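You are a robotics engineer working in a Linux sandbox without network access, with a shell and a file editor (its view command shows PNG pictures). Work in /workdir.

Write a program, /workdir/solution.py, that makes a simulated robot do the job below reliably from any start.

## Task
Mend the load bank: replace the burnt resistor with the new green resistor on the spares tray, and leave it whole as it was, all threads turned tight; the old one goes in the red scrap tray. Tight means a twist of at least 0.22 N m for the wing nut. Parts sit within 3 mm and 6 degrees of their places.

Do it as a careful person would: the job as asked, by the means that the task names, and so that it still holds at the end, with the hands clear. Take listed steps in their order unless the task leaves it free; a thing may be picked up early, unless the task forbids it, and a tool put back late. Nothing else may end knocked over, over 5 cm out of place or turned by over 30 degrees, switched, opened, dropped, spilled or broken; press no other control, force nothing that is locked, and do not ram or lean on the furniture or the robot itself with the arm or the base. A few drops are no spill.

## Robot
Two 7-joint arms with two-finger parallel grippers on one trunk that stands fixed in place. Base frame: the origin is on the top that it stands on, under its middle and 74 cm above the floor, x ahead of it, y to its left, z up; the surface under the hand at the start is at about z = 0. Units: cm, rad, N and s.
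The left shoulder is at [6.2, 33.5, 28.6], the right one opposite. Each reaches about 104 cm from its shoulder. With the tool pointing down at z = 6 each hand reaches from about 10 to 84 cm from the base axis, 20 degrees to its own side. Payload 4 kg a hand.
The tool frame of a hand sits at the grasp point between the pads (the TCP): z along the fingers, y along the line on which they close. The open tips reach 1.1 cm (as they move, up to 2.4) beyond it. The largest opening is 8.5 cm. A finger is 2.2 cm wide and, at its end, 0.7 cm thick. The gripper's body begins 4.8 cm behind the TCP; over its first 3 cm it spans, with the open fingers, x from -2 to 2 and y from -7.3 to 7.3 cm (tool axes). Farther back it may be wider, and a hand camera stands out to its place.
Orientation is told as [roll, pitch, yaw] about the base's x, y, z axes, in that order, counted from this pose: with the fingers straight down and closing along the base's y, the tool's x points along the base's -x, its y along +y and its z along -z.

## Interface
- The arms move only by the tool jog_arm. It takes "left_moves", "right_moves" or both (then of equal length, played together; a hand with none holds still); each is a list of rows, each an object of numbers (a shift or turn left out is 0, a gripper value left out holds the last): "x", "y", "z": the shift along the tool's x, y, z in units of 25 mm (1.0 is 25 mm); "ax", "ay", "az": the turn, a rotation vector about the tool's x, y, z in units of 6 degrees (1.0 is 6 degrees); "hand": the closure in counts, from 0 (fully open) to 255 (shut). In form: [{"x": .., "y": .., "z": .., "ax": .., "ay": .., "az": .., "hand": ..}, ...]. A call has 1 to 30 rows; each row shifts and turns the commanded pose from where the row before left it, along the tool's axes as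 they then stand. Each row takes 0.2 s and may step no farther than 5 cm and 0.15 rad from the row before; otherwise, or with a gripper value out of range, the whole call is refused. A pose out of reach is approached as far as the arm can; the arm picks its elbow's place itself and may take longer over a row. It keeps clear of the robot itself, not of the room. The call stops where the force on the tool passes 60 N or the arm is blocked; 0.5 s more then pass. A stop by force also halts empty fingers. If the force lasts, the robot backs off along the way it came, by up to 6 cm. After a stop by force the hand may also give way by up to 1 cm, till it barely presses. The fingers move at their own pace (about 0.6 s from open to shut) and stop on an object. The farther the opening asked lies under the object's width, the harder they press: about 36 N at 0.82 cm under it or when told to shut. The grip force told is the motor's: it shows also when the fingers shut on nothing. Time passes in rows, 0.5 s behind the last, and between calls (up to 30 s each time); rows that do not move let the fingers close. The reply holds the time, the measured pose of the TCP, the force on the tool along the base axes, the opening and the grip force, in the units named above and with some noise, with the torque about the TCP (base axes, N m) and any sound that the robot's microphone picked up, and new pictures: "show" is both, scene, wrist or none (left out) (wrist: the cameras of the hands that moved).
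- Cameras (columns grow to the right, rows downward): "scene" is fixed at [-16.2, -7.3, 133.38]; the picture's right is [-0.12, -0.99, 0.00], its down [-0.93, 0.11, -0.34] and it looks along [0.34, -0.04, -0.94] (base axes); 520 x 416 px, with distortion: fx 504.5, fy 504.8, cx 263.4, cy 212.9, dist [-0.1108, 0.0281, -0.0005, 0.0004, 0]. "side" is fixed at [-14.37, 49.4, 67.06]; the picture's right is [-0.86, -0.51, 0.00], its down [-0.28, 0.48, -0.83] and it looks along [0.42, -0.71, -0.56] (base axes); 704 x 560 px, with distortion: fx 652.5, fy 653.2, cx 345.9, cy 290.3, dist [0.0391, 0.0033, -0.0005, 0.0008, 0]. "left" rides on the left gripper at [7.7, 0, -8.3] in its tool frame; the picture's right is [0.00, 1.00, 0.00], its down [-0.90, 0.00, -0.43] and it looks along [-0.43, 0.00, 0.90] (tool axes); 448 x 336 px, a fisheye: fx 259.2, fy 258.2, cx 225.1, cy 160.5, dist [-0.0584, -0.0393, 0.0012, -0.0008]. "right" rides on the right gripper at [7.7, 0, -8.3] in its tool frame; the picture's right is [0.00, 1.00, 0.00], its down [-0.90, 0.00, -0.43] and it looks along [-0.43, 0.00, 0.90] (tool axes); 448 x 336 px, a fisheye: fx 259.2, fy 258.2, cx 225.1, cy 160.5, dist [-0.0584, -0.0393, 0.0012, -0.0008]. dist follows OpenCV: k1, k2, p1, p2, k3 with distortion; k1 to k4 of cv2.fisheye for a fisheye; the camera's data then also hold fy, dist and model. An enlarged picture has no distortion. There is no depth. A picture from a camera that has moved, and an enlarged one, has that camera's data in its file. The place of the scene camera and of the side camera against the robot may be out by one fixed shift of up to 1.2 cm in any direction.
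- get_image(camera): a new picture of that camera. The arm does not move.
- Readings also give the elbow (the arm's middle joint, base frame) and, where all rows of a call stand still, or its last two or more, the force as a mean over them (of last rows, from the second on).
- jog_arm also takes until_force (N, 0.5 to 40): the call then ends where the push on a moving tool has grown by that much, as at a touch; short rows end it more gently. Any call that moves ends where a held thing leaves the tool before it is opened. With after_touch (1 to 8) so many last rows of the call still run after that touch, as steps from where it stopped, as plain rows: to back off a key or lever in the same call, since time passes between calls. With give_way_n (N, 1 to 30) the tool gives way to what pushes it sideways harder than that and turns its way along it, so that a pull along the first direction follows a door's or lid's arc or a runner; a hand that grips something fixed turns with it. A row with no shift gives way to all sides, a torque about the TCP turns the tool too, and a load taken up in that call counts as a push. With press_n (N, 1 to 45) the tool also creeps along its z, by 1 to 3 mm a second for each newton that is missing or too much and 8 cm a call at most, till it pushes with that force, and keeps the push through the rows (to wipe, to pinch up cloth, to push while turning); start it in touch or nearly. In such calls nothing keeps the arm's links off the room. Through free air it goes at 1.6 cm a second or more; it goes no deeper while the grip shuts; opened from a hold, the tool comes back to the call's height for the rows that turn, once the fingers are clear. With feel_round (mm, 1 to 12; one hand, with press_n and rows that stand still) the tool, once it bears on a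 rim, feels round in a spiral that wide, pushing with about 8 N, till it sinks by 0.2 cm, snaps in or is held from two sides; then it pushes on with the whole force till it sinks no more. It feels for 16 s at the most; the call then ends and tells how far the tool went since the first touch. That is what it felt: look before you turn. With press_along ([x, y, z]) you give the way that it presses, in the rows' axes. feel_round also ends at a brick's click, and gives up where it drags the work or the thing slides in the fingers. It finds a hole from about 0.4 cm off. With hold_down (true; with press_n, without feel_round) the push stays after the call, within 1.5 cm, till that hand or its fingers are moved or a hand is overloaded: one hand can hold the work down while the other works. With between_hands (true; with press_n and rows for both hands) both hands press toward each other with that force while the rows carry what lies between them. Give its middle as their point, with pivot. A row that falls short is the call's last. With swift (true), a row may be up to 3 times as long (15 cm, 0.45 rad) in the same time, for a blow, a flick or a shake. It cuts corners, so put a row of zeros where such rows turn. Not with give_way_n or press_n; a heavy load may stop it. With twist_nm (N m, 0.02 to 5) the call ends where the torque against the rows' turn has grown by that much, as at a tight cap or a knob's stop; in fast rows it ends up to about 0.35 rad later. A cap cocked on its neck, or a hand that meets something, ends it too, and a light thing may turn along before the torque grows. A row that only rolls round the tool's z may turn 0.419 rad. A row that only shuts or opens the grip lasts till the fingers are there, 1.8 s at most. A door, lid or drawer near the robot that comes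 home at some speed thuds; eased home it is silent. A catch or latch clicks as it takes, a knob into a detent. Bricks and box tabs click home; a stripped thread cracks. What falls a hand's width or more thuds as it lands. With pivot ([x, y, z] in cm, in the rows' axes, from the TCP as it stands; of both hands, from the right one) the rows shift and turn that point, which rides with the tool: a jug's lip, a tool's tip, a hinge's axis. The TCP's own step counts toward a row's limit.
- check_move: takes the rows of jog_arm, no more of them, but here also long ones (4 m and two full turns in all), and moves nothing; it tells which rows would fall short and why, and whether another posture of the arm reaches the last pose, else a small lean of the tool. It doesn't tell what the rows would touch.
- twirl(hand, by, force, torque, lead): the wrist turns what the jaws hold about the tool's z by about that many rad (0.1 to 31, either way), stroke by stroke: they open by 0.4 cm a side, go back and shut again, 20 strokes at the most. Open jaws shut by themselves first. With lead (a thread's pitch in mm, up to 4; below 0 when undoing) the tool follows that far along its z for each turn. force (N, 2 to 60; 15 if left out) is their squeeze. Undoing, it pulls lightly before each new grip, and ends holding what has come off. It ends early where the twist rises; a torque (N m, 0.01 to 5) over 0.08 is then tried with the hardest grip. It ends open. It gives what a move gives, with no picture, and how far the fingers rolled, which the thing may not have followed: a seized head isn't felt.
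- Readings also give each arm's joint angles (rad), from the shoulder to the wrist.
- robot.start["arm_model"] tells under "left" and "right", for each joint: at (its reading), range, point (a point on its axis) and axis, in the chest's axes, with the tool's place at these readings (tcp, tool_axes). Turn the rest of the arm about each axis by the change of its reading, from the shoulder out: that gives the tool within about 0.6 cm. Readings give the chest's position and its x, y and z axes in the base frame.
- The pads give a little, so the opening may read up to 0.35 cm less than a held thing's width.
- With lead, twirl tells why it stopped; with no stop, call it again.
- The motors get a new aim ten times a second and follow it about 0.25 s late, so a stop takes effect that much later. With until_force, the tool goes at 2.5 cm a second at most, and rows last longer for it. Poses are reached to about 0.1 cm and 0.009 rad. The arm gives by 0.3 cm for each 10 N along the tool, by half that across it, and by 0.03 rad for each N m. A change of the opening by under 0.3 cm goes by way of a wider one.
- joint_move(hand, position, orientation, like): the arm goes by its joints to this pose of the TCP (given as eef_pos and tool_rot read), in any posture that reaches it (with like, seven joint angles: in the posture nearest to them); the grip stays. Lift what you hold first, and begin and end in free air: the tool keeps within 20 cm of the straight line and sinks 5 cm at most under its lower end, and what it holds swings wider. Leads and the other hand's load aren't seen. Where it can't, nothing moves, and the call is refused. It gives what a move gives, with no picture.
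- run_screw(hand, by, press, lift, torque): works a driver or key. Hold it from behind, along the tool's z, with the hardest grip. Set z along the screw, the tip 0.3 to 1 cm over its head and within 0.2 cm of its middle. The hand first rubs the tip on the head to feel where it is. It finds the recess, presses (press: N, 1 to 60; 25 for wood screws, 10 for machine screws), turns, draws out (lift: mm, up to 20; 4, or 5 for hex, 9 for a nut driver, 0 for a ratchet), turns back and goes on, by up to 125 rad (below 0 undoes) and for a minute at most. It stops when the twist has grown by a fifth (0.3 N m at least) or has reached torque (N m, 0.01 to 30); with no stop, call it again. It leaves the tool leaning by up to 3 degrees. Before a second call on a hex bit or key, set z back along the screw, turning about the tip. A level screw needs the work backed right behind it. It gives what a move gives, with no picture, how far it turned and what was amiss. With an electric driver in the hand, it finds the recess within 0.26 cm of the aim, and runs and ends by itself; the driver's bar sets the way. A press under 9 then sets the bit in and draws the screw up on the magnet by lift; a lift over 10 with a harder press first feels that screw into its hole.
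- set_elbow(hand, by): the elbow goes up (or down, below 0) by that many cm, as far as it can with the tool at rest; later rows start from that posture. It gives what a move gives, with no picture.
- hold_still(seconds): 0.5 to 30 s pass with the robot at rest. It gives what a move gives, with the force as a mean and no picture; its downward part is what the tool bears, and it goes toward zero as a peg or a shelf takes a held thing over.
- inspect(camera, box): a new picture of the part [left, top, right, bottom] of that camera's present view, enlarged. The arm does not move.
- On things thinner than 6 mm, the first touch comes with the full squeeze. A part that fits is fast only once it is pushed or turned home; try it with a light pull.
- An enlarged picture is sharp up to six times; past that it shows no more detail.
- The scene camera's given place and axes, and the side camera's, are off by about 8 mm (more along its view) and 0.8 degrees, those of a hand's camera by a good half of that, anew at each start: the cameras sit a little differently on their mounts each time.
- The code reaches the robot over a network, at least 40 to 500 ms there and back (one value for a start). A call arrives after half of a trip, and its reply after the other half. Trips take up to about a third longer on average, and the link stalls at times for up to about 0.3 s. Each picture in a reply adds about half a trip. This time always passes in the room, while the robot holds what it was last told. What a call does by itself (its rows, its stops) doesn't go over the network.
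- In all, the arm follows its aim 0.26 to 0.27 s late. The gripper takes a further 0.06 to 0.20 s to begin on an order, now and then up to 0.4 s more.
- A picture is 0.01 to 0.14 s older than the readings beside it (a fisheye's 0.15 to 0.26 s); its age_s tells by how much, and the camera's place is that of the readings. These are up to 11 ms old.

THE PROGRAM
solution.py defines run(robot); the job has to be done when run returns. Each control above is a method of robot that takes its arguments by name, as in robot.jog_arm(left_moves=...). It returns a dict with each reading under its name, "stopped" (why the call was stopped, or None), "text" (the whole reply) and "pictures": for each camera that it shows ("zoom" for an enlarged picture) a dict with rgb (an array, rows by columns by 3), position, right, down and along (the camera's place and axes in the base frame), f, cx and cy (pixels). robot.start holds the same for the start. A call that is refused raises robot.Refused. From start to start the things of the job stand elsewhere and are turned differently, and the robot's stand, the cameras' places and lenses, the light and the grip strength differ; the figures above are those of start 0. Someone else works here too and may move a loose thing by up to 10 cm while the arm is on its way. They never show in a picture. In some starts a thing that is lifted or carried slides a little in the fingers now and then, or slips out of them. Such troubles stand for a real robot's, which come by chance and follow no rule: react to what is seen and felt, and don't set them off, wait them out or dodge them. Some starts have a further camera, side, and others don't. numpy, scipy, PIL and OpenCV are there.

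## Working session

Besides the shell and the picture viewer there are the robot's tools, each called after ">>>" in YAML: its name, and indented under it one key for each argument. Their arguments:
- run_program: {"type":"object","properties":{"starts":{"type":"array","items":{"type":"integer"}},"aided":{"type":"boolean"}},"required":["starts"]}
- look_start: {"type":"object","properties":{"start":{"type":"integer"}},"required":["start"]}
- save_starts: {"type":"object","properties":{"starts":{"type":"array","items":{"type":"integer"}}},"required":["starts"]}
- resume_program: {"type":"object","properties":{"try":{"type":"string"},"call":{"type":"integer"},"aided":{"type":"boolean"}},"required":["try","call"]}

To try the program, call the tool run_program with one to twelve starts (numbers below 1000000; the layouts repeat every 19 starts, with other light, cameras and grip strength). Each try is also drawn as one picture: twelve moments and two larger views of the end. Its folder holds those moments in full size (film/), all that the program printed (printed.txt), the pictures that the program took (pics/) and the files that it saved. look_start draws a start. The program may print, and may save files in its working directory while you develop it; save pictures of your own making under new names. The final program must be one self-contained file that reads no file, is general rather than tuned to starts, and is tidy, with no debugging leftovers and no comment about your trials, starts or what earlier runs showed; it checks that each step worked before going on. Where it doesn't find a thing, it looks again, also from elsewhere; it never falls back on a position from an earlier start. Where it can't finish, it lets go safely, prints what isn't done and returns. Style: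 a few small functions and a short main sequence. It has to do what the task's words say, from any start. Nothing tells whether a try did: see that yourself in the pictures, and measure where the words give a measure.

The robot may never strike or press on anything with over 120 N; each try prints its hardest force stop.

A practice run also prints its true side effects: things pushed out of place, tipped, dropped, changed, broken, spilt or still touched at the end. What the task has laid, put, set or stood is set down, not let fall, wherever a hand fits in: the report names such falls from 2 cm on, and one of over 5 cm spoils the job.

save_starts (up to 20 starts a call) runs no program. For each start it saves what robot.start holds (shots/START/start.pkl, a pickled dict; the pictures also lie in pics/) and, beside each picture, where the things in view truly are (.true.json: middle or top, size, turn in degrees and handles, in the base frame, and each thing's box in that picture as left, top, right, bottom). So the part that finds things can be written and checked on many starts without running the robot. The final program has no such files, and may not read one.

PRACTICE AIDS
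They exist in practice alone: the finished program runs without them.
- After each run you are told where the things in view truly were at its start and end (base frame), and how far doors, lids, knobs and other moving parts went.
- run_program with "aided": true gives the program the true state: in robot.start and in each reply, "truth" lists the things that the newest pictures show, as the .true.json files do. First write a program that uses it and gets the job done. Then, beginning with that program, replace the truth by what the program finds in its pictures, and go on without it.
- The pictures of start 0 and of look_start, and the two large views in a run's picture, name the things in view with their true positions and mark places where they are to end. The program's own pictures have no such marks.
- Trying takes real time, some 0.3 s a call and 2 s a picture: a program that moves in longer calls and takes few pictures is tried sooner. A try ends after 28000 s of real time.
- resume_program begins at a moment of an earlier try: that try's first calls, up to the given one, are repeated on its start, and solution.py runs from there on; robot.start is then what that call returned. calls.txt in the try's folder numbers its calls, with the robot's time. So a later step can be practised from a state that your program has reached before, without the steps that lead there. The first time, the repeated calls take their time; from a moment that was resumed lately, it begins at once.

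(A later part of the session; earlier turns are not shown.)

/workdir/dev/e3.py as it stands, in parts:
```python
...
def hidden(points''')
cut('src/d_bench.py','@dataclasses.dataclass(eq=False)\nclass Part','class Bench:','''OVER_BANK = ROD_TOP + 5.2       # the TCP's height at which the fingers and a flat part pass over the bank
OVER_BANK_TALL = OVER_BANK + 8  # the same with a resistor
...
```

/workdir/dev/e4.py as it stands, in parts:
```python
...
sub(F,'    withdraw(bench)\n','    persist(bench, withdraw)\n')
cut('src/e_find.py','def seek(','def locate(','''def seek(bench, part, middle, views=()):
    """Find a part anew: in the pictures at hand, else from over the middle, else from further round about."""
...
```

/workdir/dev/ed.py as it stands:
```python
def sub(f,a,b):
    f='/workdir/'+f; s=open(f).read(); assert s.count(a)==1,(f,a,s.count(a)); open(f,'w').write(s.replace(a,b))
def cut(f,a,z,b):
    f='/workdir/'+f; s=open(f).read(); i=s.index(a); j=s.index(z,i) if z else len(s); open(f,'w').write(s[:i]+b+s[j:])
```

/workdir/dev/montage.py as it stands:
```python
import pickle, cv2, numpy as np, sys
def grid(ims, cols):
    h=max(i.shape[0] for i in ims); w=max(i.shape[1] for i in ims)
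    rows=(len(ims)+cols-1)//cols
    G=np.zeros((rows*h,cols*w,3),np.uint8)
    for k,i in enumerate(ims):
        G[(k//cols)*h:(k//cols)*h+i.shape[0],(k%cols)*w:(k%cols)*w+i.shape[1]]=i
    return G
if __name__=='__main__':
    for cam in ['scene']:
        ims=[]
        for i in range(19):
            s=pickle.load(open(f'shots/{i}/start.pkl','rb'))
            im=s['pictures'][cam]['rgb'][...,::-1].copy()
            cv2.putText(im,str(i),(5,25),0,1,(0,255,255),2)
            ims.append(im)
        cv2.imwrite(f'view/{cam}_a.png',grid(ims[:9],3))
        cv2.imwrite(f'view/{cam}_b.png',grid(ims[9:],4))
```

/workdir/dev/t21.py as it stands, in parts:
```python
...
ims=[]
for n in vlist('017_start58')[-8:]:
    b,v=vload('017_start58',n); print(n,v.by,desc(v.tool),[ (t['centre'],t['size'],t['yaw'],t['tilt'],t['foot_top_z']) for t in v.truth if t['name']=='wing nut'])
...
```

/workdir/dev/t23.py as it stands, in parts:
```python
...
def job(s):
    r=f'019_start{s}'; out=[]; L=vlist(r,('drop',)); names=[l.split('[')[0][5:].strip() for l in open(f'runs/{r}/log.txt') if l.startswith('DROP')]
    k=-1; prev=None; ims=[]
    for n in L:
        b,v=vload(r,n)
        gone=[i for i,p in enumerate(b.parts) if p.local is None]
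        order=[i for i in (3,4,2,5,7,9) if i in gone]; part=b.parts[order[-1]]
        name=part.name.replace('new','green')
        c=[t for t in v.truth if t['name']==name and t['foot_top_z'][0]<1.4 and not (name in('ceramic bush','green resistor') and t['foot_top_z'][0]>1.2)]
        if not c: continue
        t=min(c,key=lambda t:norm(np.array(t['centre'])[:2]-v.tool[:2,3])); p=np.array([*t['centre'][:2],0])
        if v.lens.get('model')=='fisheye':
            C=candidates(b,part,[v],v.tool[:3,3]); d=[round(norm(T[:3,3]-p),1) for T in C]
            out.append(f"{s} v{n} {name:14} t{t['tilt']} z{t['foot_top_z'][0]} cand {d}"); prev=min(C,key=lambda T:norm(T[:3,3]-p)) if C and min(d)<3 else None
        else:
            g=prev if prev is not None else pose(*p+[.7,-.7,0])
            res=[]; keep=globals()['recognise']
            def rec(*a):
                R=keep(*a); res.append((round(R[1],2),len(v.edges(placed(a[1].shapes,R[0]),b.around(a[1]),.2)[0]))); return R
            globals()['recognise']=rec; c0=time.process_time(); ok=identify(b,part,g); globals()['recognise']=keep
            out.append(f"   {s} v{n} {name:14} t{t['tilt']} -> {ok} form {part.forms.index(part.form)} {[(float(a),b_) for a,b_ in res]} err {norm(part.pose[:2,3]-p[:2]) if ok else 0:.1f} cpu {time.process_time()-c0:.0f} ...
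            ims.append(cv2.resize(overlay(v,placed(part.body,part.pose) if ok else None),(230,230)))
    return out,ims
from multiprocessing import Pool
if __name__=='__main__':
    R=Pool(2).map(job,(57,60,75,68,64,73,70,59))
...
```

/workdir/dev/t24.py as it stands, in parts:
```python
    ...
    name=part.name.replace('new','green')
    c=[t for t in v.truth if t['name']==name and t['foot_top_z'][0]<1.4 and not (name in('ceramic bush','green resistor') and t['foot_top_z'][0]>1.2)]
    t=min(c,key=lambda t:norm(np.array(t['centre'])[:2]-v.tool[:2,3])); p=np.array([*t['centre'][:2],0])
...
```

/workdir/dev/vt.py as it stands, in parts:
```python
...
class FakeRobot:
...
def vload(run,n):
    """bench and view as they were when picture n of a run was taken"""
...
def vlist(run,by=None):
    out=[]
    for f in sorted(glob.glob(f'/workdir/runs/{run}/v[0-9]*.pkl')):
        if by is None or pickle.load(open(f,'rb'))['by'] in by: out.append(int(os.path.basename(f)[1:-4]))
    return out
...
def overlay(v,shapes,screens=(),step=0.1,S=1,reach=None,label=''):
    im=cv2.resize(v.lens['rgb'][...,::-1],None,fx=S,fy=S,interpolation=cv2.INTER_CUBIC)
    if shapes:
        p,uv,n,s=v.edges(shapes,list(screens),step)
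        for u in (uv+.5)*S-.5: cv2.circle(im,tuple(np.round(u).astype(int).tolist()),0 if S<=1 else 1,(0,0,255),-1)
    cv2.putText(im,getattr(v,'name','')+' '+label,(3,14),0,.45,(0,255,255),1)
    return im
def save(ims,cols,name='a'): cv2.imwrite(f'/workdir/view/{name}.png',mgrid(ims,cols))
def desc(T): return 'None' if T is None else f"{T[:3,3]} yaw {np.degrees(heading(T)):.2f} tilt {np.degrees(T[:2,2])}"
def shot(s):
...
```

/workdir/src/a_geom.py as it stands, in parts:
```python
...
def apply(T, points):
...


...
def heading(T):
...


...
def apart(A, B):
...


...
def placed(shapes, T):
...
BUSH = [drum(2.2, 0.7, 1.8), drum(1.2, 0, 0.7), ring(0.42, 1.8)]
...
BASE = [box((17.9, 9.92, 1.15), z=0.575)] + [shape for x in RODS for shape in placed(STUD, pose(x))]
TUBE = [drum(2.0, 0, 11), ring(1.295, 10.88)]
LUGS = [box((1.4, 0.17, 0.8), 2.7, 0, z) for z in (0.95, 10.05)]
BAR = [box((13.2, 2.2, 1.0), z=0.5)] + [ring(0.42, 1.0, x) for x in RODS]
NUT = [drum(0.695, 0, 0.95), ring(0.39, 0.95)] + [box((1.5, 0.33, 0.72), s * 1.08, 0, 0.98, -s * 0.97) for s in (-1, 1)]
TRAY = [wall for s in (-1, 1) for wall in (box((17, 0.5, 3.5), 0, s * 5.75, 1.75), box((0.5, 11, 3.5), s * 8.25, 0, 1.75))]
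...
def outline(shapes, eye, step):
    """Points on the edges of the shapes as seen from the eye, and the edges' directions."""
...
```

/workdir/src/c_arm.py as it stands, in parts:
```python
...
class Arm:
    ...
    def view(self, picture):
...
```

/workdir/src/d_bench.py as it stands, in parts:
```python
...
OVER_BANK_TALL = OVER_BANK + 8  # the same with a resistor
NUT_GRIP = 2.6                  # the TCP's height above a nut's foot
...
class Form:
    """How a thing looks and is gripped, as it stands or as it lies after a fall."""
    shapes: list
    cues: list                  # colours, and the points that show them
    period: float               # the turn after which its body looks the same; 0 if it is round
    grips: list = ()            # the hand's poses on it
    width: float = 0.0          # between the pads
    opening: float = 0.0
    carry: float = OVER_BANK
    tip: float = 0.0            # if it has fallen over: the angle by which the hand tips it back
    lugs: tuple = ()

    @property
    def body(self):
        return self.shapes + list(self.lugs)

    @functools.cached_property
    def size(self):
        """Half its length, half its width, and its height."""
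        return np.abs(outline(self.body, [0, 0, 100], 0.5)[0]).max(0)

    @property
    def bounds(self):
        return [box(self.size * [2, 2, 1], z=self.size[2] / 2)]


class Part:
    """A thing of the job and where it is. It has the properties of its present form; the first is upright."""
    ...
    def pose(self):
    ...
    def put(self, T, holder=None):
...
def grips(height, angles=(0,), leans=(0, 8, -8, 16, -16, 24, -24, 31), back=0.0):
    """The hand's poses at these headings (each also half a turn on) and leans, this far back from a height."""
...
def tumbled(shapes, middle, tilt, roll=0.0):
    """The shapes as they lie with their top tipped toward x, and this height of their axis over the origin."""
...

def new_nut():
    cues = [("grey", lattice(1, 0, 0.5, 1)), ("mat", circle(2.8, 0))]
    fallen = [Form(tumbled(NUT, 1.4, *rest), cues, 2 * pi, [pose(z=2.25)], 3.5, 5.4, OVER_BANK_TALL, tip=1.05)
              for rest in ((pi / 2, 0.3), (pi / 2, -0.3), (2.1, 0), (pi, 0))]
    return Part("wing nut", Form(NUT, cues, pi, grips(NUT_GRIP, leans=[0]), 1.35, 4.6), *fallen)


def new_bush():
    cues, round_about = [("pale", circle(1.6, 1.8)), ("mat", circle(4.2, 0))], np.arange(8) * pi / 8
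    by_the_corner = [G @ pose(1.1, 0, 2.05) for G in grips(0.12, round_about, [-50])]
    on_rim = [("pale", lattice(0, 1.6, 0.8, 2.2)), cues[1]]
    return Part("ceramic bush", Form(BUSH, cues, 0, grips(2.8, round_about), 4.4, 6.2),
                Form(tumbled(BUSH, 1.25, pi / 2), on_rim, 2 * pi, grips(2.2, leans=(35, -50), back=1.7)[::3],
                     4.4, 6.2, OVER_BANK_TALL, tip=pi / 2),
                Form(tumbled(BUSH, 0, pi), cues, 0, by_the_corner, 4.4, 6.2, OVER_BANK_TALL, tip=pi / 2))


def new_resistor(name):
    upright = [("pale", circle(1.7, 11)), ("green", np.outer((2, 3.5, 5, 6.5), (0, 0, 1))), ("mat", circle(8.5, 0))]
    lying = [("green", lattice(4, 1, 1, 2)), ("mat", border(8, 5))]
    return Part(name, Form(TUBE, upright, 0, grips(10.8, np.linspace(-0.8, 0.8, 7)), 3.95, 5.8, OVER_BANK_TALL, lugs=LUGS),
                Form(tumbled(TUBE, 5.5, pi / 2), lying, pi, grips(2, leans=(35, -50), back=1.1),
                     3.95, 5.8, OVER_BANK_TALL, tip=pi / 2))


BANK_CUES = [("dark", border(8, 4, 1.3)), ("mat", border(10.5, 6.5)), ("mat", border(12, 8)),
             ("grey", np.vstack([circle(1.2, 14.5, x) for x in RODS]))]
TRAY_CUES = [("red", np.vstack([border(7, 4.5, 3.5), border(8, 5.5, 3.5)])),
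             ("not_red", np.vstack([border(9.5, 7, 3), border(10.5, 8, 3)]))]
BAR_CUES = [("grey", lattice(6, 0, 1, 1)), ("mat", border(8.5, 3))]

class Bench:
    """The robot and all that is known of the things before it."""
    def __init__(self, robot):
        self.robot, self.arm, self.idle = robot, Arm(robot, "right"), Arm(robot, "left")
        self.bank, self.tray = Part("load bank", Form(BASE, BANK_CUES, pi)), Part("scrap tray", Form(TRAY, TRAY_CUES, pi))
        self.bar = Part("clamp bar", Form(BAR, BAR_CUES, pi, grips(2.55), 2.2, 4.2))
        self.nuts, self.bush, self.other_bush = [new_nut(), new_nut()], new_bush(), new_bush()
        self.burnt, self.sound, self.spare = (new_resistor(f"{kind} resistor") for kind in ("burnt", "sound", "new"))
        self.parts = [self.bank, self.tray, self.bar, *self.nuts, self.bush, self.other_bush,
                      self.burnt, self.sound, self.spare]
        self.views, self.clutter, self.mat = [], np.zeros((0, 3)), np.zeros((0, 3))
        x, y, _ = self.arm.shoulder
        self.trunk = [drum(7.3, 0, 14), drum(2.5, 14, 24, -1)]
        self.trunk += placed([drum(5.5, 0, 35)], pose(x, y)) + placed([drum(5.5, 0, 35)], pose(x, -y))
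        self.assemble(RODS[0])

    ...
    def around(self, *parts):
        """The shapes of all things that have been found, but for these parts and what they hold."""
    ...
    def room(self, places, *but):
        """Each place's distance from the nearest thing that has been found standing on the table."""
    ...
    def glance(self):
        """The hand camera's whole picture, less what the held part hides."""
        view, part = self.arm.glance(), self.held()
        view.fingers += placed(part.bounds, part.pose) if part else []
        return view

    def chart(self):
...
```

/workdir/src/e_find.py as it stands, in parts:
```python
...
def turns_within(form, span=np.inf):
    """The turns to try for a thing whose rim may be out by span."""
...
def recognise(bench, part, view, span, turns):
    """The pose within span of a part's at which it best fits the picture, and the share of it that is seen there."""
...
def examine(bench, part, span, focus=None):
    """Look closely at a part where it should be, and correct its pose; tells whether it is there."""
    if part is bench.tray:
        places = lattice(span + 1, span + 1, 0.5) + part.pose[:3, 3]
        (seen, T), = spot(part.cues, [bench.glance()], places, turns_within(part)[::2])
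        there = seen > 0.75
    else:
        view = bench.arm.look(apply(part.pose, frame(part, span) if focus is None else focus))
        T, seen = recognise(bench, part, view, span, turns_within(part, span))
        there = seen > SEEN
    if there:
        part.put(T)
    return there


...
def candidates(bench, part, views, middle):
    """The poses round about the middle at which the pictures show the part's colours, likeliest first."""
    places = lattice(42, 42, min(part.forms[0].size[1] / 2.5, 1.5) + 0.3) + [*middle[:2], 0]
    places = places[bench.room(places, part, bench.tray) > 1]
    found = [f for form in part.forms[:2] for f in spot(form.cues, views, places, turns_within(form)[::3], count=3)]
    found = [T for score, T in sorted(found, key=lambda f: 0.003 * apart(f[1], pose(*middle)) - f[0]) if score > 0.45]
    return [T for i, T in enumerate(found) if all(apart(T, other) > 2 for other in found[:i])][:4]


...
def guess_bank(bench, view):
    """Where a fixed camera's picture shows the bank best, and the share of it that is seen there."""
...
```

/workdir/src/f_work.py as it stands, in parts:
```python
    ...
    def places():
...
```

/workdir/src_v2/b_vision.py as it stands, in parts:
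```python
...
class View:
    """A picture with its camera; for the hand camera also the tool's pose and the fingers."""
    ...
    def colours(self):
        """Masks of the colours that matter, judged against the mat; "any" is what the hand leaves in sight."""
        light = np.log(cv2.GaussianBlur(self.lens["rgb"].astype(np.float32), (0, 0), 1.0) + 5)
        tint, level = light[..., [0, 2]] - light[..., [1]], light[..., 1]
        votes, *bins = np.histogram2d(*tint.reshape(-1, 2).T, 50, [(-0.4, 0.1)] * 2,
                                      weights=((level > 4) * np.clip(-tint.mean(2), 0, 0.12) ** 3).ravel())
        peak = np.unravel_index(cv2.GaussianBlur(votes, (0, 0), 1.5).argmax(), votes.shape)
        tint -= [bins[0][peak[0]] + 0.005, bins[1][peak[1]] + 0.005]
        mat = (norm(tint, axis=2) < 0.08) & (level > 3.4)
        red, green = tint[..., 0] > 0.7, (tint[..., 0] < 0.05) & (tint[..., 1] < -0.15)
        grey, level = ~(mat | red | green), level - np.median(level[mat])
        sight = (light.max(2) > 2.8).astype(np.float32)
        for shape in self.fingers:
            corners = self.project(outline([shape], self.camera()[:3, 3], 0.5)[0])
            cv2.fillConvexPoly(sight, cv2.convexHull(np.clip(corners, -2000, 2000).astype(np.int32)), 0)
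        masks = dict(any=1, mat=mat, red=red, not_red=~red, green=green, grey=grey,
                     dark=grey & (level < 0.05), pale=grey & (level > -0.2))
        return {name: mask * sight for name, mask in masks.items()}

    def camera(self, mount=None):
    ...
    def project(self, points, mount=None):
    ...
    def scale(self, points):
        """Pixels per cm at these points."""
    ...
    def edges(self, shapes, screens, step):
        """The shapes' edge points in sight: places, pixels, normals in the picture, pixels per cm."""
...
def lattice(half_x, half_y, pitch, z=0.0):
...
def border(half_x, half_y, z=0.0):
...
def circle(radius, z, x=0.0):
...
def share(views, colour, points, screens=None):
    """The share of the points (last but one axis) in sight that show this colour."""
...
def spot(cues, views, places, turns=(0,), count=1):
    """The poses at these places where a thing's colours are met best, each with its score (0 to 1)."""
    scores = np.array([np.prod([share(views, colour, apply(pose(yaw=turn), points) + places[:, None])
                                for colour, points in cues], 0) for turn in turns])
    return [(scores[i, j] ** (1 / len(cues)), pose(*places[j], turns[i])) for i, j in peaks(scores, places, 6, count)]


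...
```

View /workdir/view/a.png

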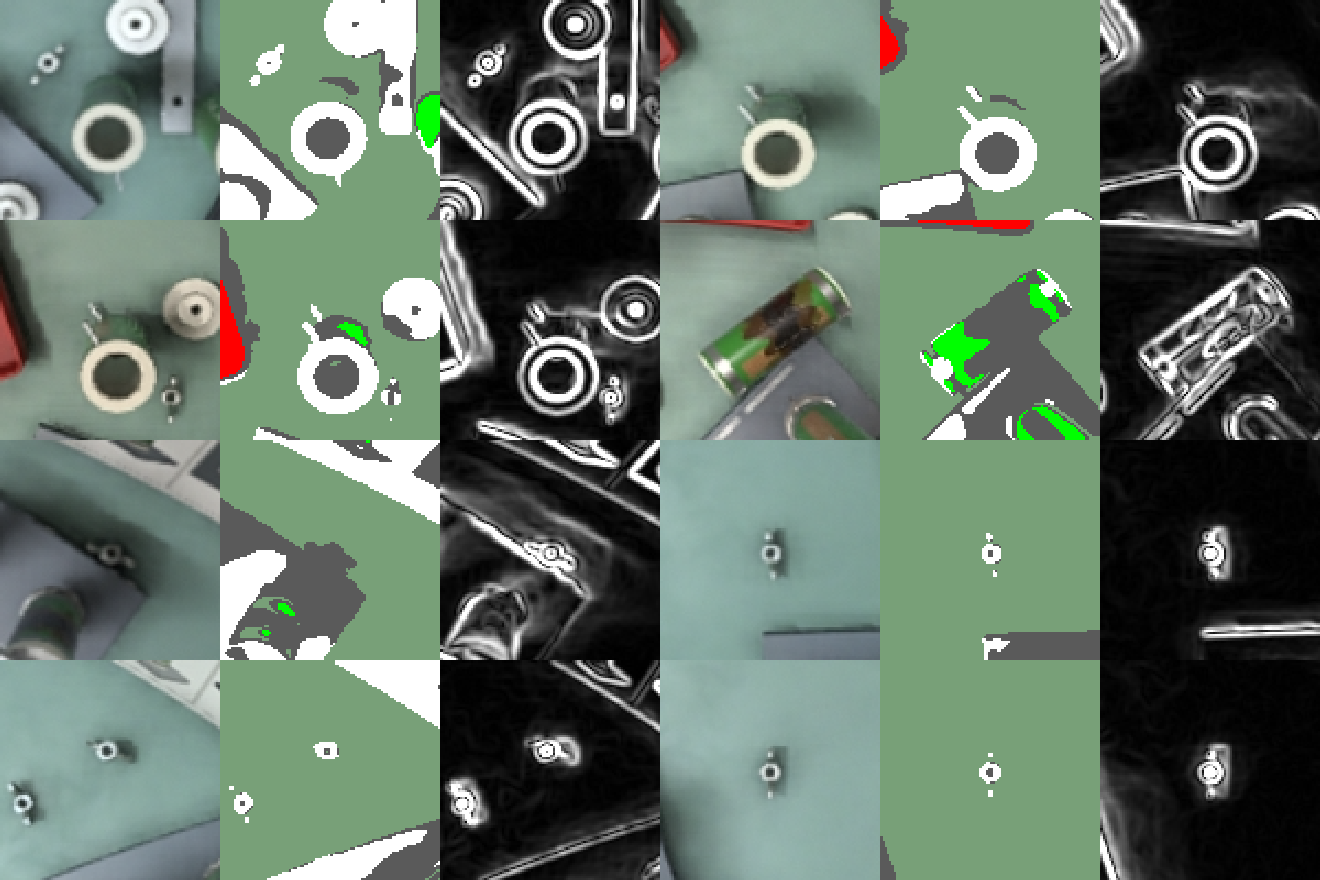

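```bash
cd /workdir && cp -r src src_v3 && cat > dev/e5.py <<'E'
from ed import *
sub('src/b_vision.py','''        masks = dict(any=1, mat=mat, red=red, not_red=~red, green=green, grey=grey,
                     dark=grey & (level < 0.05), pale=grey & (level > -0.2))
        return {name: mask * sight for name, mask in masks.items()}
''','''        ground, busy, pale = mat | red, norm(self.grain, axis=2) > 3 * self.faint, grey & (level > -0.2)
        masks = dict(any=1, mat=mat, red=red, not_red=~red, green=green, grey=grey, dark=grey & (level < 0.05),
                     pale=pale, dull=~(ground | pale), thing=~ground, busy=busy, bare=ground & ~busy)
        return {name: mask * sight for name, mask in masks.items()}

    def without(self, shapes):
        """The same view with these shapes out of sight."""
        return View(self.lens, self.tool, self.fingers + shapes, self.mount)
''')
sub('src/b_vision.py','''            corners = self.project(outline([shape], self.camera()[:3, 3], 0.5)[0])
            cv2.fillConvexPoly(sight, cv2.convexHull(np.clip(corners, -2000, 2000).astype(np.int32)), 0)
''','''            corners = self.project(outline([shape], self.camera()[:3, 3], 0.3)[0])
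            hull = cv2.convexHull(np.clip(corners, -2000, 2000).round().astype(np.int32))
            cv2.polylines(cv2.fillConvexPoly(sight, hull, 0), [hull], True, 0, 4)
''')
sub('src/d_bench.py','''        view.fingers += placed(part.bounds, part.pose) if part else []
        return view
''','''        return view.without(placed(part.bounds, part.pose)) if part else view
''')
sub('src/d_bench.py','''cues = [("grey", lattice(1, 0, 0.5, 1)), ("mat", circle(2.8, 0))]''','''cues = [("busy", circle(0.6, 1)), ("bare", circle(3, 0))]''')
sub('src/d_bench.py','''("mat", circle(4.2, 0))]''','''("bare", circle(4.2, 0))]''')
sub('src/d_bench.py','''("green", np.outer((2, 3.5, 5, 6.5), (0, 0, 1))), ("mat", circle(8.5, 0))]''','''("dull", np.outer((2, 3.5, 5, 6.5, 11), (0, 0, 1))), ("bare", circle(8.5, 0))]''')
sub('src/d_bench.py','''[("green", lattice(4, 1, 1, 2)), ("mat", border(8, 5))]''','''[("thing", border(5, 1.4, 2)), ("dull", lattice(3, 1, 1, 2)), ("bare", border(7.5, 4))]''')
sub('src/d_bench.py','''("mat", border(8.5, 3))]''','''("bare", border(8.5, 3))]''')
sub('src/e_find.py','''    places = places[bench.room(places, part, bench.tray) > 1]
''','''    places = places[bench.room(places, part, bench.tray) > 0.3]
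    views = [view.without(bench.around(part)) for view in views]
''')
E
python3 dev/e5.py && cat > dev/t25.py <<'E'
from vt import *
import collections
# rank of the right candidate in hand glances
def job(a):
    r,n=a; out=[]; rng=np.random.default_rng(n)
    b,v=vload(r,n)
    if v.lens.get('model')!='fisheye' or not v.truth or not b.tray.found: return []
    held=b.held()
    if held: return []
    gone=[p for p in b.parts if p.local is None]
    for part in b.parts[1:]:
        if part.holder or part is b.sound: continue
        name=part.name.replace('new','green')
        c=[t for t in v.truth if t['name']==name and t['foot_top_z'][0]<1.2]
        if part.local is not None: c=[t for t in c if norm(np.array(t['centre'])[:2]-part.pose[:2,3])<2.5]
        elif part is not [b.parts[i] for i in (3,4,2,5,7,9) if b.parts[i] in gone][-1]: continue
        if not c: continue
        t=min(c,key=lambda t:norm(np.array(t['centre'])[:2]-v.tool[:2,3])); p=np.array([*t['centre'][:2],0])
        vv=v.without(b.around(part))
        if share([vv],'any',np.array(t['centre'])+circle(1.5,0))<.7 or norm(p[:2]-v.tool[:2,3])>22: continue
        keep=part.local; part.local=None; a_=rng.uniform(0,7); mid=p+rng.uniform(0,10)*np.array([cos(a_),sin(a_),0])
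        C=candidates(b,part,[v],mid); d=[norm(T[:3,3]-p) for T in C]; part.local=keep
        k=[i for i,x in enumerate(d) if x<2.4]
        out.append((name,'lying' if t['tilt']>30 else 'up',k[0] if k else -1,f"{r[4:]} v{n} d{np.round(d,1)} unk{len(gone)}"))
    return out
from multiprocessing import Pool
if __name__=='__main__':
    J=[(os.path.basename(r),n) for r in sorted(glob.glob('runs/019_*')) for n in vlist(os.path.basename(r),('drop',))]
    R=sum(Pool(2).map(job,J[::int(sys.argv[1])]),[])
    C=collections.defaultdict(list)
    for a,b,k,s in R:
        C[a,b].append(k)
        if k<0: print('MISS',a,b,s)
    for k,x in C.items(): print(k,sorted(collections.Counter(x).items()))
E
time OMP_NUM_THREADS=1 python3 dev/t25.py 1
```

```text
MISS wing nut up start57 v24 d[28.4 35.  41.4] unk1
MISS wing nut lying start60 v31 d[26.1 32.7 23.1] unk2
MISS burnt resistor lying start60 v45 d[14.3 43.5 32.4 47.1] unk5
MISS burnt resistor lying start60 v46 d[14.6 35.2 47.1 17.2] unk5
MISS green resistor up start64 v24 d[18.2 11.8 37.7 17.6] unk1
MISS burnt resistor up start64 v47 d[36.5 29.1 37.5 17. ] unk5
MISS green resistor up start64 v53 d[14.  20.9 27.8 19.6] unk6
MISS wing nut up start68 v32 d[11.1 15.2 42.3] unk2
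MISS wing nut up start68 v33 d[11.3 14.9 22.6 42. ] unk2
MISS wing nut up start75 v26 d[22.6 20.9 20.8 35.6] unk2
MISS wing nut up start75 v27 d[20.9 22.5 31.1] unk2
MISS green resistor up start75 v31 d[ 8.8 24.2 43.3 21.8] unk3
MISS green resistor up start75 v40 d[11.1 25.8 31.6 18.5] unk5
MISS burnt resistor up start75 v41 d[14.7 22.3 35.9 22.5] unk5
MISS green resistor up start75 v41 d[12.6 24.4 43.6 18.5] unk5
MISS green resistor up start75 v47 d[22.7 32.5 37.2 15.4] unk6
MISS green resistor up start75 v48 d[22.4 37.  32.4 39.5] unk6
('wing nut', 'up') [(-1, 5), (0, 16), (1, 2), (2, 1)]
('clamp bar', 'up') [(0, 10)]
('burnt resistor', 'lying') [(-1, 2), (0, 6)]
('green resistor', 'lying') [(0, 2), (1, 2)]
('wing nut', 'lying') [(-1, 1), (0, 4), (1, 1)]
('ceramic bush', 'lying') [(0, 6), (1, 2)]
('green resistor', 'up') [(-1, 7), (0, 8), (1, 3), (2, 10), (3, 8)]
('clamp bar', 'lying') [(0, 4)]
('burnt resistor', 'up') [(-1, 2), (0, 1), (3, 1)]
('ceramic bush', 'up') [(0, 3), (2, 1)]
real	2m3.945s
user	3m29.877s
sys	0m11.777s
```

```bash
cd /workdir && cat > dev/t24.py <<'E'
from vt import *
ims=[]
for s,n,i in ((75,26,4),(68,32,4),(60,31,4),(60,45,7),(64,24,9),(64,47,7),(64,53,9),(75,31,9),(75,47,9)):
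    b,v=vload(f'019_start{s}',n); part=b.parts[i]
    im=overlay(v,None)
    name=part.name.replace('new','green')
    c=[t for t in v.truth if t['name']==name and t['foot_top_z'][0]<1.2]
    t=min(c,key=lambda t:norm(np.array(t['centre'])[:2]-v.tool[:2,3])); p=np.array([*t['centre'][:2],0])
    part.local=None
    vv=v.without(b.around(part)); im=(im*(0.5+0.5*vv.colours['any'][...,None])).astype(np.uint8)
    cv2.circle(im,tuple(v.project(p).astype(int).tolist()),14,(0,0,255),1)
    for k,T in enumerate(candidates(b,part,[v],p)): cv2.putText(im,str(k),tuple(v.project(T[:3,3]).astype(int).tolist()),0,.6,(255,0,255),2)
    cv2.putText(im,name,(3,30),0,.45,(0,255,255),1)
    print(s,n,name,[[ (c,round(float(share([vv],c,apply(pose(*p,np.radians(t['yaw'])),pts))),2)) for c,pts in f.cues] for f in part.forms[:2]], b.room(p[None],part,b.tray))
    ims.append(im)
save(ims,3)
E
python3 dev/t24.py
```

```text
75 26 wing nut [[('busy', 0.71), ('bare', 0.91)], [('busy', 0.71), ('bare', 0.91)]] [6.823]
68 32 wing nut [[('busy', 0.5), ('bare', 0.91)], [('busy', 0.5), ('bare', 0.91)]] [4.894]
60 31 wing nut [[('busy', 0.63), ('bare', 0.91)], [('busy', 0.63), ('bare', 0.91)]] [7.148]
60 45 burnt resistor [[('pale', 0.0), ('dull', 0.62), ('bare', 0.29)], [('thing', 0.51), ('dull', 0.63), ('bare', 0.32)]] [5.223]
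64 24 green resistor [[('pale', 0.5), ('dull', 0.91), ('bare', 0.8)], [('thing', 0.17), ('dull', 0.59), ('bare', 0.74)]] [9.85]
64 47 burnt resistor [[('pale', 0.71), ('dull', 0.18), ('bare', 0.88)], [('thing', 0.13), ('dull', 0.17), ('bare', 0.75)]] [4.635]
64 53 green resistor [[('pale', 0.66), ('dull', 0.35), ('bare', 0.68)], [('thing', 0.17), ('dull', 0.25), ('bare', 0.8)]] [9.116]
75 31 green resistor [[('pale', 0.41), ('dull', 0.75), ('bare', 0.6)], [('thing', 0.62), ('dull', 0.68), ('bare', 0.7)]] [11.85]
75 47 green resistor [[('pale', 0.67), ('dull', 0.4), ('bare', 0.68)], [('thing', 0.17), ('dull', 0.24), ('bare', 0.73)]] [8.878]
```

View /workdir/view/a.png

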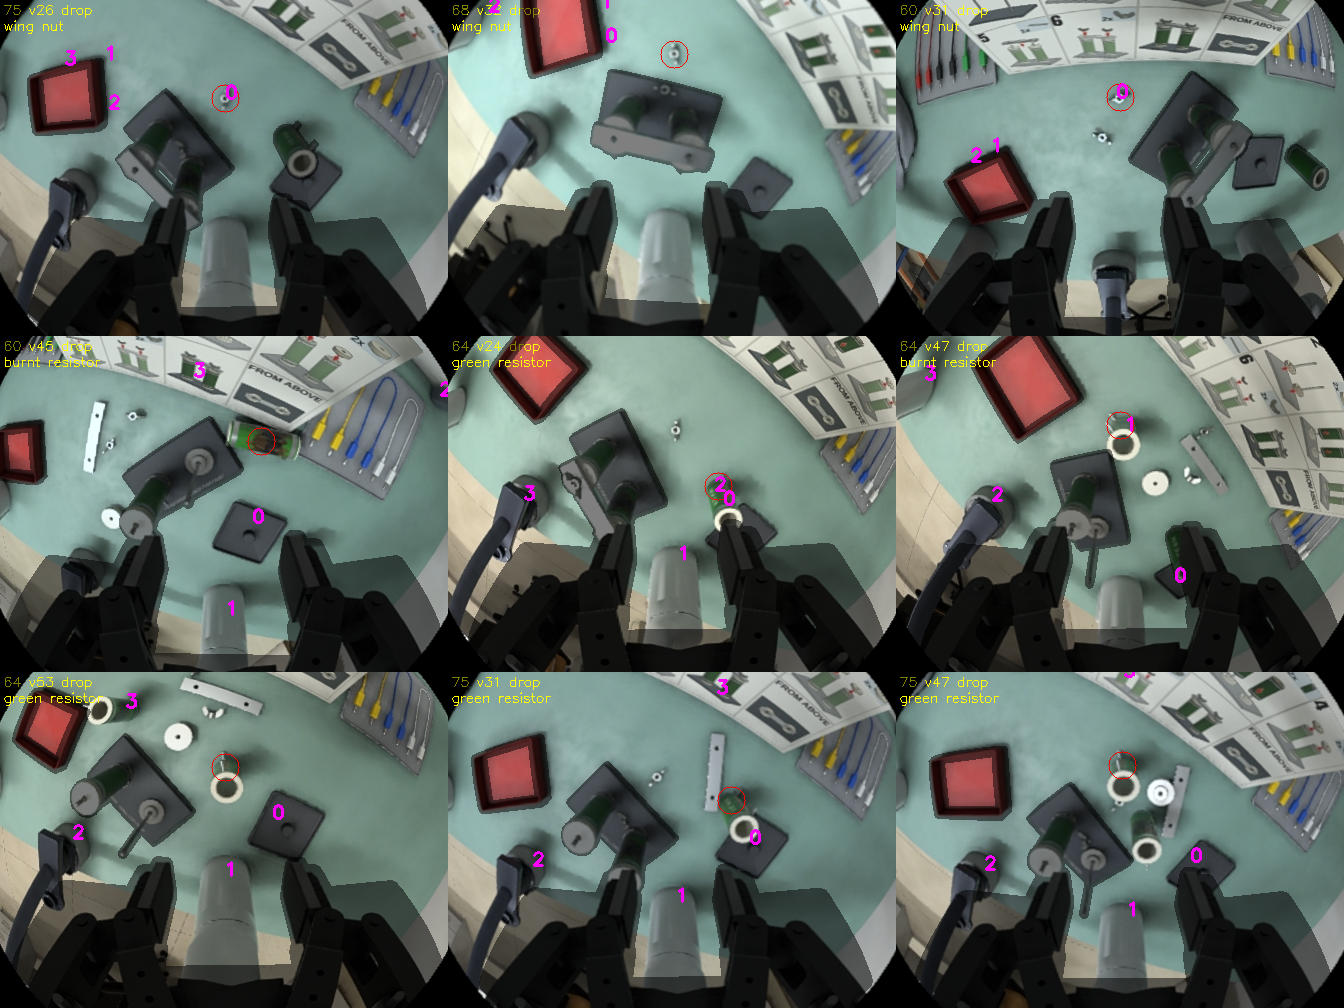

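```bash
cd /workdir && cat > dev/e5.py <<'E'
from ed import *
sub('src/b_vision.py','''        ground, busy, pale = mat | red, norm(self.grain, axis=2) > 3 * self.faint, grey & (level > -0.2)
        masks = dict(any=1, mat=mat, red=red, not_red=~red, green=green, grey=grey, dark=grey & (level < 0.05),
                     pale=pale, dull=~(ground | pale), thing=~ground, busy=busy, bare=ground & ~busy)
''','''        pale, busy = grey & (level > -0.2), cv2.dilate(norm(self.grain, axis=2), None) > 3 * self.faint
        masks = dict(any=1, mat=mat, red=red, not_red=~red, green=green, grey=grey, dark=grey & (level < 0.05),
                     pale=pale, not_pale=~pale, thing=green | grey, busy=busy, bare=(mat | red) & ~busy)
''')
sub('src/b_vision.py','''    scores = np.array([np.prod([share(views, colour, apply(pose(yaw=turn), points) + places[:, None])
                                for colour, points in cues], 0) for turn in turns])
''','''    scores = np.ones((len(turns), len(places)))
    for score, turn in zip(scores, turns):
        for colour, points in cues:
            score[score < 0.1 * score.max()] = 0
            likely = score >= 0.1 * score.max()
            score[likely] *= share(views, colour, apply(pose(yaw=turn), points) + places[likely, None])
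''')
sub('src/d_bench.py','''    cues: list                  # colours, and the points that show them
''','''    cues: list                  # sets of colours, each with the points that show it
''')
cut('src/d_bench.py','def new_nut','BANK_CUES =','''def new_nut():
    cues = [("busy", circle(0.6, 1)), ("thing", circle(0.5, 1)), ("bare", circle(3.2, 0))]
    fallen = [Form(tumbled(NUT, 1.4, *rest), [], 2 * pi, [pose(z=2.25)], 3.5, 5.4, OVER_BANK_TALL, tip=1.05)
              for rest in ((pi / 2, 0.3), (pi / 2, -0.3), (2.1, 0), (pi, 0))]
    return Part("wing nut", Form(NUT, [cues], pi, grips(NUT_GRIP, leans=[0]), 1.35, 4.6), *fallen)


def new_bush():
    flat = [("pale", circle(1.6, 1.8)), ("bare", circle(4.2, 0))]
    on_rim = [("pale", lattice(0, 1.6, 0.8, 2.2)), flat[1]]
    round_about = np.arange(8) * pi / 8
    by_the_corner = [G @ pose(1.1, 0, 2.05) for G in grips(0.12, round_about, [-50])]
    return Part("ceramic bush", Form(BUSH, [flat], 0, grips(2.8, round_about), 4.4, 6.2),
                Form(tumbled(BUSH, 1.25, pi / 2), [on_rim], 2 * pi, grips(2.2, leans=(35, -50), back=1.7)[::3],
                     4.4, 6.2, OVER_BANK_TALL, tip=pi / 2),
                Form(tumbled(BUSH, 0, pi), [], 0, by_the_corner, 4.4, 6.2, OVER_BANK_TALL, tip=pi / 2))


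def new_resistor(name):
    rim = "pale", circle(1.65, 11)
    from_aside = [("green", np.outer((2, 3.5, 5, 6.5), (0, 0, 1))), rim, ("bare", circle(8.5, 0))]
    from_above = [rim, ("not_pale", circle(0.6, 11)), ("not_pale", circle(2.8, 11)), ("bare", circle(6, 0))]
    lying = [("green", lattice(4, 1, 1, 2)), ("thing", border(5, 1.4, 2)), ("bare", border(7.5, 4))]
    return Part(name, Form(TUBE, [from_aside, from_above], 0, grips(10.8, np.linspace(-0.8, 0.8, 7)),
                           3.95, 5.8, OVER_BANK_TALL, lugs=LUGS),
                Form(tumbled(TUBE, 5.5, pi / 2), [lying], pi, grips(2, leans=(35, -50), back=1.1),
                     3.95, 5.8, OVER_BANK_TALL, tip=pi / 2))


''')
sub('src/d_bench.py','''        self.bank, self.tray = Part("load bank", Form(BASE, BANK_CUES, pi)), Part("scrap tray", Form(TRAY, TRAY_CUES, pi))
        self.bar = Part("clamp bar", Form(BAR, BAR_CUES, pi,''','''        self.bank = Part("load bank", Form(BASE, [BANK_CUES], pi))
        self.tray = Part("scrap tray", Form(TRAY, [TRAY_CUES], pi))
        self.bar = Part("clamp bar", Form(BAR, [BAR_CUES], pi,''')
sub('src/e_find.py','spot(part.cues, [bench.glance()]','spot(TRAY_CUES, [bench.glance()]')
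cut('src/e_find.py','    places = lattice(42, 42','    found = [T for score','''    places = lattice(42, 42, 0.6 if part.grips else 1.8) + [*middle[:2], 0]
    places = places[bench.room(places, part, bench.tray) > 0.3]
    views = [view.without(bench.around(part) + bench.trunk) for view in views]
    found = [f for form in part.forms for cues in form.cues for f in spot(cues, views, places, turns_within(form)[::3], 3)]
''')
E
python3 dev/e5.py; time OMP_NUM_THREADS=1 python3 dev/t25.py 1
```

```text
MISS burnt resistor lying start60 v45 d[22.3  5.2 36.5 16.4] unk5
MISS burnt resistor lying start60 v46 d[15.2  5.1 32.4 40.1] unk5
('wing nut', 'up') [(0, 24)]
('clamp bar', 'up') [(0, 10)]
('burnt resistor', 'lying') [(-1, 2), (0, 2), (1, 2), (3, 2)]
('green resistor', 'lying') [(0, 4)]
('wing nut', 'lying') [(0, 4), (1, 2)]
('ceramic bush', 'lying') [(0, 8)]
('green resistor', 'up') [(0, 36)]
('clamp bar', 'lying') [(0, 4)]
('burnt resistor', 'up') [(0, 3), (1, 1)]
('ceramic bush', 'up') [(0, 3), (1, 1)]
real	2m20.240s
user	3m47.528s
sys	0m24.596s
```

```bash
cd /workdir && cat > dev/t26.py <<'E'
from vt import *
def job(s):
    st,T=shot(s); b=Bench(FakeRobot(st)); c0=time.process_time()
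    views=[View(st['pictures'][n]) for n in ('scene','side') if n in st['pictures']]
    key=[k for k in T if 'bank' in k][0]; tb=np.array([*T[key]['centre'][:2],0]); out=f"{s} "
    good=[]
    for v in views:
        G,seen=guess_bank(b,v); out+=f"bank {seen:.2f} e{norm(G[:3,3]-tb):.1f} "
        if seen>.48 and norm(G[:3,3]-tb)<5: v.mount=pose(*tb-G[:3,3]); good.append(v); b.bank.put(pose(*tb,heading(G)))
    if not good: return out+'NO BANK'
    for part,name in ((b.tray,'scrap tray'),(b.spare,'green resistor')):
        t=T.get(name)
        if t is None: out+=f'| {name} unseen '; continue
        p=np.array([*t['centre'][:2],0]); C=candidates(b,part,good,tb); out+=f"| {name} {[round(float(norm(X[:3,3]-p)),1) for X in C]} "
        if part is b.tray and C: part.put(C[0])
    return out+f"cpu {time.process_time()-c0:.0f}"
from multiprocessing import Pool
if __name__=='__main__': print('\n'.join(Pool(2).map(job,range(39))))
E
time OMP_NUM_THREADS=1 python3 dev/t26.py
```

```text
0 bank 0.58 e1.9 bank 0.69 e1.5 | scrap tray unseen | green resistor [28.9, 25.0, 72.3, 38.7] cpu 11
1 bank 0.60 e2.1 bank 0.73 e0.7 | scrap tray unseen | green resistor [0.9, 69.4, 2.7, 75.8] cpu 11
2 bank 0.63 e1.0 bank 0.62 e0.3 | scrap tray unseen | green resistor [0.9, 24.5, 70.7, 35.0] cpu 12
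3 bank 0.61 e2.4 bank 0.75 e0.2 | scrap tray unseen | green resistor [42.4, 0.7, 34.0, 4.9] cpu 13
4 bank 0.61 e1.9 bank 0.72 e0.1 | scrap tray unseen | green resistor [0.9, 3.4, 73.0, 61.8] cpu 13
5 bank 0.60 e1.0 bank 0.71 e0.7 | scrap tray unseen | green resistor [0.9, 22.2, 13.6, 21.7] cpu 11
6 bank 0.65 e0.4 bank 0.57 e0.9 | scrap tray unseen | green resistor [0.8, 16.3, 2.3, 67.0] cpu 11
7 bank 0.64 e1.4 bank 0.70 e1.1 | scrap tray unseen | green resistor [0.9, 16.3, 14.0, 23.8] cpu 10
8 bank 0.52 e1.5 bank 0.78 e2.0 | scrap tray unseen | green resistor [1.5, 61.2, 64.1, 5.3] cpu 12
9 bank 0.73 e1.4 bank 0.70 e2.1 | scrap tray unseen | green resistor [0.5, 12.2, 45.1, 12.7] cpu 15
10 bank 0.65 e0.6 bank 0.78 e0.8 | scrap tray unseen | green resistor [0.7, 10.3, 55.6, 6.4] cpu 12
11 bank 0.69 e2.0 bank 0.70 e1.3 | scrap tray unseen | green resistor [2.6, 0.8, 27.7, 55.5] cpu 10
12 bank 0.64 e1.3 bank 0.67 e1.8 | scrap tray unseen | green resistor [0.7, 74.0, 30.8, 35.9] cpu 10
13 bank 0.64 e0.4 bank 0.59 e1.0 | scrap tray unseen | green resistor [0.8, 24.9, 23.4, 28.4] cpu 13
14 bank 0.59 e1.3 bank 0.28 e71.6 | scrap tray unseen | green resistor [1.4, 2.1, 14.5, 4.4] cpu 9
15 bank 0.60 e0.6 bank 0.64 e2.9 | scrap tray unseen | green resistor [0.3, 17.7, 19.3, 21.2] cpu 12
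16 bank 0.70 e1.8 bank 0.67 e1.4 | scrap tray unseen | green resistor [1.0, 1.6, 50.0, 14.6] cpu 10
17 bank 0.61 e0.9 bank 0.22 e29.8 | scrap tray unseen | green resistor [0.6, 30.1, 29.5, 35.1] cpu 9
18 bank 0.63 e1.0 bank 0.72 e2.1 | scrap tray unseen | green resistor [0.6, 2.3, 12.0, 31.5] cpu 13
19 bank 0.77 e1.7 bank 0.66 e2.1 | scrap tray unseen | green resistor [42.0, 4.0, 25.1, 3.0] cpu 13
20 bank 0.61 e0.4 bank 0.68 e1.9 | scrap tray unseen | green resistor [34.4, 69.2, 0.4, 31.2] cpu 14
21 bank 0.74 e2.0 bank 0.68 e2.1 | scrap tray unseen | green resistor [4.0, 0.6, 22.8, 77.7] cpu 11
22 bank 0.62 e1.3 bank 0.75 e0.9 | scrap tray unseen | green resistor [0.7, 30.4, 37.1, 4.4] cpu 12
23 bank 0.66 e1.6 bank 0.74 e0.6 | scrap tray unseen | green resistor [0.9, 4.0, 64.4, 73.0] cpu 11
24 bank 0.69 e1.3 bank 0.58 e1.7 | scrap tray unseen | green resistor [1.0, 24.5, 21.7, 25.0] cpu 14
25 bank 0.63 e1.4 bank 0.67 e0.3 | scrap tray unseen | green resistor [0.8, 31.3, 58.9, 24.4] cpu 13
26 bank 0.64 e0.8 bank 0.54 e2.2 | scrap tray unseen | green resistor [0.9, 9.4, 24.8, 3.1] cpu 11
27 bank 0.64 e1.1 bank 0.57 e1.7 | scrap tray unseen | green resistor [1.5, 14.7, 25.7, 37.9] cpu 11
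28 bank 0.64 e1.2 bank 0.69 e1.3 | scrap tray unseen | green resistor [0.5, 41.3, 44.1, 15.4] cpu 12
29 bank 0.72 e1.6 bank 0.71 e0.6 | scrap tray unseen | green resistor [0.7, 27.5, 3.0, 51.7] cpu 12
30 bank 0.69 e1.0 bank 0.74 e0.7 | scrap tray unseen | green resistor [5.3, 38.3, 27.2, 4.0] cpu 12
31 bank 0.65 e0.4 bank 0.72 e0.3 | scrap tray unseen | green resistor [0.5, 35.5, 60.5, 4.1] cpu 12
32 bank 0.68 e0.5 bank 0.74 e1.6 | scrap tray unseen | green resistor [0.8, 40.8, 23.7, 27.1] cpu 10
33 bank 0.69 e1.3 bank 0.56 e4.2 | scrap tray unseen | green resistor [0.9, 29.5, 35.4, 5.3] cpu 10
34 bank 0.63 e0.1 bank 0.70 e0.5 | scrap tray unseen | green resistor [0.3, 2.8, 30.6, 38.7] cpu 12
35 bank 0.58 e0.5 bank 0.56 e2.6 | scrap tray unseen | green resistor [0.6, 2.0, 17.0, 44.7] cpu 12
36 bank 0.71 e2.2 bank 0.34 e38.3 | scrap tray unseen | green resistor [0.6, 27.8, 33.7, 28.7] cpu 8
37 bank 0.66 e2.6 bank 0.73 e1.8 | scrap tray unseen | green resistor [0.7, 49.8, 3.8, 48.5] cpu 9
38 bank 0.68 e1.3 bank 0.36 e26.4 | scrap tray unseen | green resistor [21.4, 22.6, 69.1, 39.7] cpu 7
real	4m3.172s
user	7m13.216s
sys	0m21.915s
```

```bash
cd /workdir && cat > dev/e5.py <<'E'
from ed import *
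cut('src/e_find.py','    found = [f for form in part.forms for cues','    return [T for i, T','''    signs = [(cues, turns_within(form)[::3]) for form in part.forms for cues in form.cues]
    found = [(0.003 * apart(T, pose(*middle)) + 0.08 * rank - score, T) for rank, (cues, turns) in enumerate(signs)
             for score, T in spot(cues, views, places, turns, count=3) if score > 0.45]
    found = [T for _, T in sorted(found, key=lambda f: f[0])]
''')
E
python3 dev/e5.py; cat > dev/t27.py <<'E'
import vt
from vt import *
ims=[]
for r,n,i in (('019_start64',33,4),('019_start70',33,4),('019_start60',32,4),('017_start58',26,None)):
    b,v=vload(r,n)
    c=[t for t in v.truth if t['name']=='wing nut' and t['foot_top_z'][0]<1.4 and t['tilt']>20]
    print(r,n,v.by,[(t['centre'],t['tilt']) for t in c])
    if not c: continue
    p=np.array([*c[0]['centre'][:2],0])
    part=b.parts[i] if i else min(b.nuts,key=lambda q:norm(q.pose[:3,3]-p))
    u,w=v.project(p+[0,0,.7]).astype(int); h=int(3*v.scale(p))
    crop=lambda im:cv2.resize(im[max(w-h,0):w+h,max(u-h,0):u+h],(220,220))
    ims.append(crop(overlay(v,None)))
    for part.form in part.forms:
        part.put(pose(*p+[.5,-.5,0]))
        T,seen=recognise(b,part,v,2.5,turns_within(part)); L=len(v.edges(placed(part.shapes,T),b.around(part),.2)[0])
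        print('   ',round(seen,2),L,desc(T)); ims.append(crop(overlay(v,placed(part.shapes,T),step=.05)))
save(ims,6)
E
OMP_NUM_THREADS=1 python3 dev/t27.py
```

```text
019_start64 33 drop [([30.3, -18.2, 0.7], 90)]
    0.32 107 [ 31.152 -17.298   0.   ] yaw 61.00 tilt [0. 0.]
    0.38 103 [ 30.834 -18.357   0.   ] yaw -36.45 tilt [0. 0.]
    0.37 100 [ 30.805 -18.407   0.   ] yaw -30.35 tilt [0. 0.]
    0.32 99 [ 30.201 -18.877   0.   ] yaw -162.67 tilt [0. 0.]
    0.35 93 [ 31.356 -17.348   0.   ] yaw -38.84 tilt [0. 0.]
019_start70 33 drop [([31.5, -3.7, 0.6], 120)]
    0.36 109 [29.66 -6.12  0.  ] yaw 26.35 tilt [0. 0.]
    0.44 95 [30.762 -4.26   0.   ] yaw 145.63 tilt [0. 0.]
    0.45 96 [31.465 -4.832  0.   ] yaw -34.16 tilt [0. 0.]
    0.47 98 [31.69  -4.159  0.   ] yaw -71.49 tilt [0. 0.]
    0.5 95 [29.683 -6.064  0.   ] yaw 132.16 tilt [0. 0.]
019_start60 32 drop [([37.5, -3.3, 0.9], 180)]
    0.47 104 [37.403 -3.17   0.   ] yaw 90.88 tilt [0. 0.]
    0.34 103 [37.541 -4.234  0.   ] yaw -81.88 tilt [0. 0.]
    0.31 95 [37.633 -2.998  0.   ] yaw -96.81 tilt [0. 0.]
    0.23 100 [36.535 -2.662  0.   ] yaw 152.50 tilt [0. 0.]
    0.69 96 [37.553 -3.185  0.   ] yaw -169.68 tilt [0. 0.]
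017_start58 26 examine [([31.9, -15.8, 0.7], 90)]
    0.35 109 [ 32.127 -15.457   0.   ] yaw 24.51 tilt [0. 0.]
    0.37 98 [ 31.869 -16.258   0.   ] yaw -126.46 tilt [0. 0.]
    0.53 88 [ 31.685 -16.22    0.   ] yaw -120.08 tilt [0. 0.]
    0.38 99 [ 31.935 -16.025   0.   ] yaw -119.96 tilt [0. 0.]
    0.32 97 [ 32.329 -15.285   0.   ] yaw -62.45 tilt [0. 0.]
```

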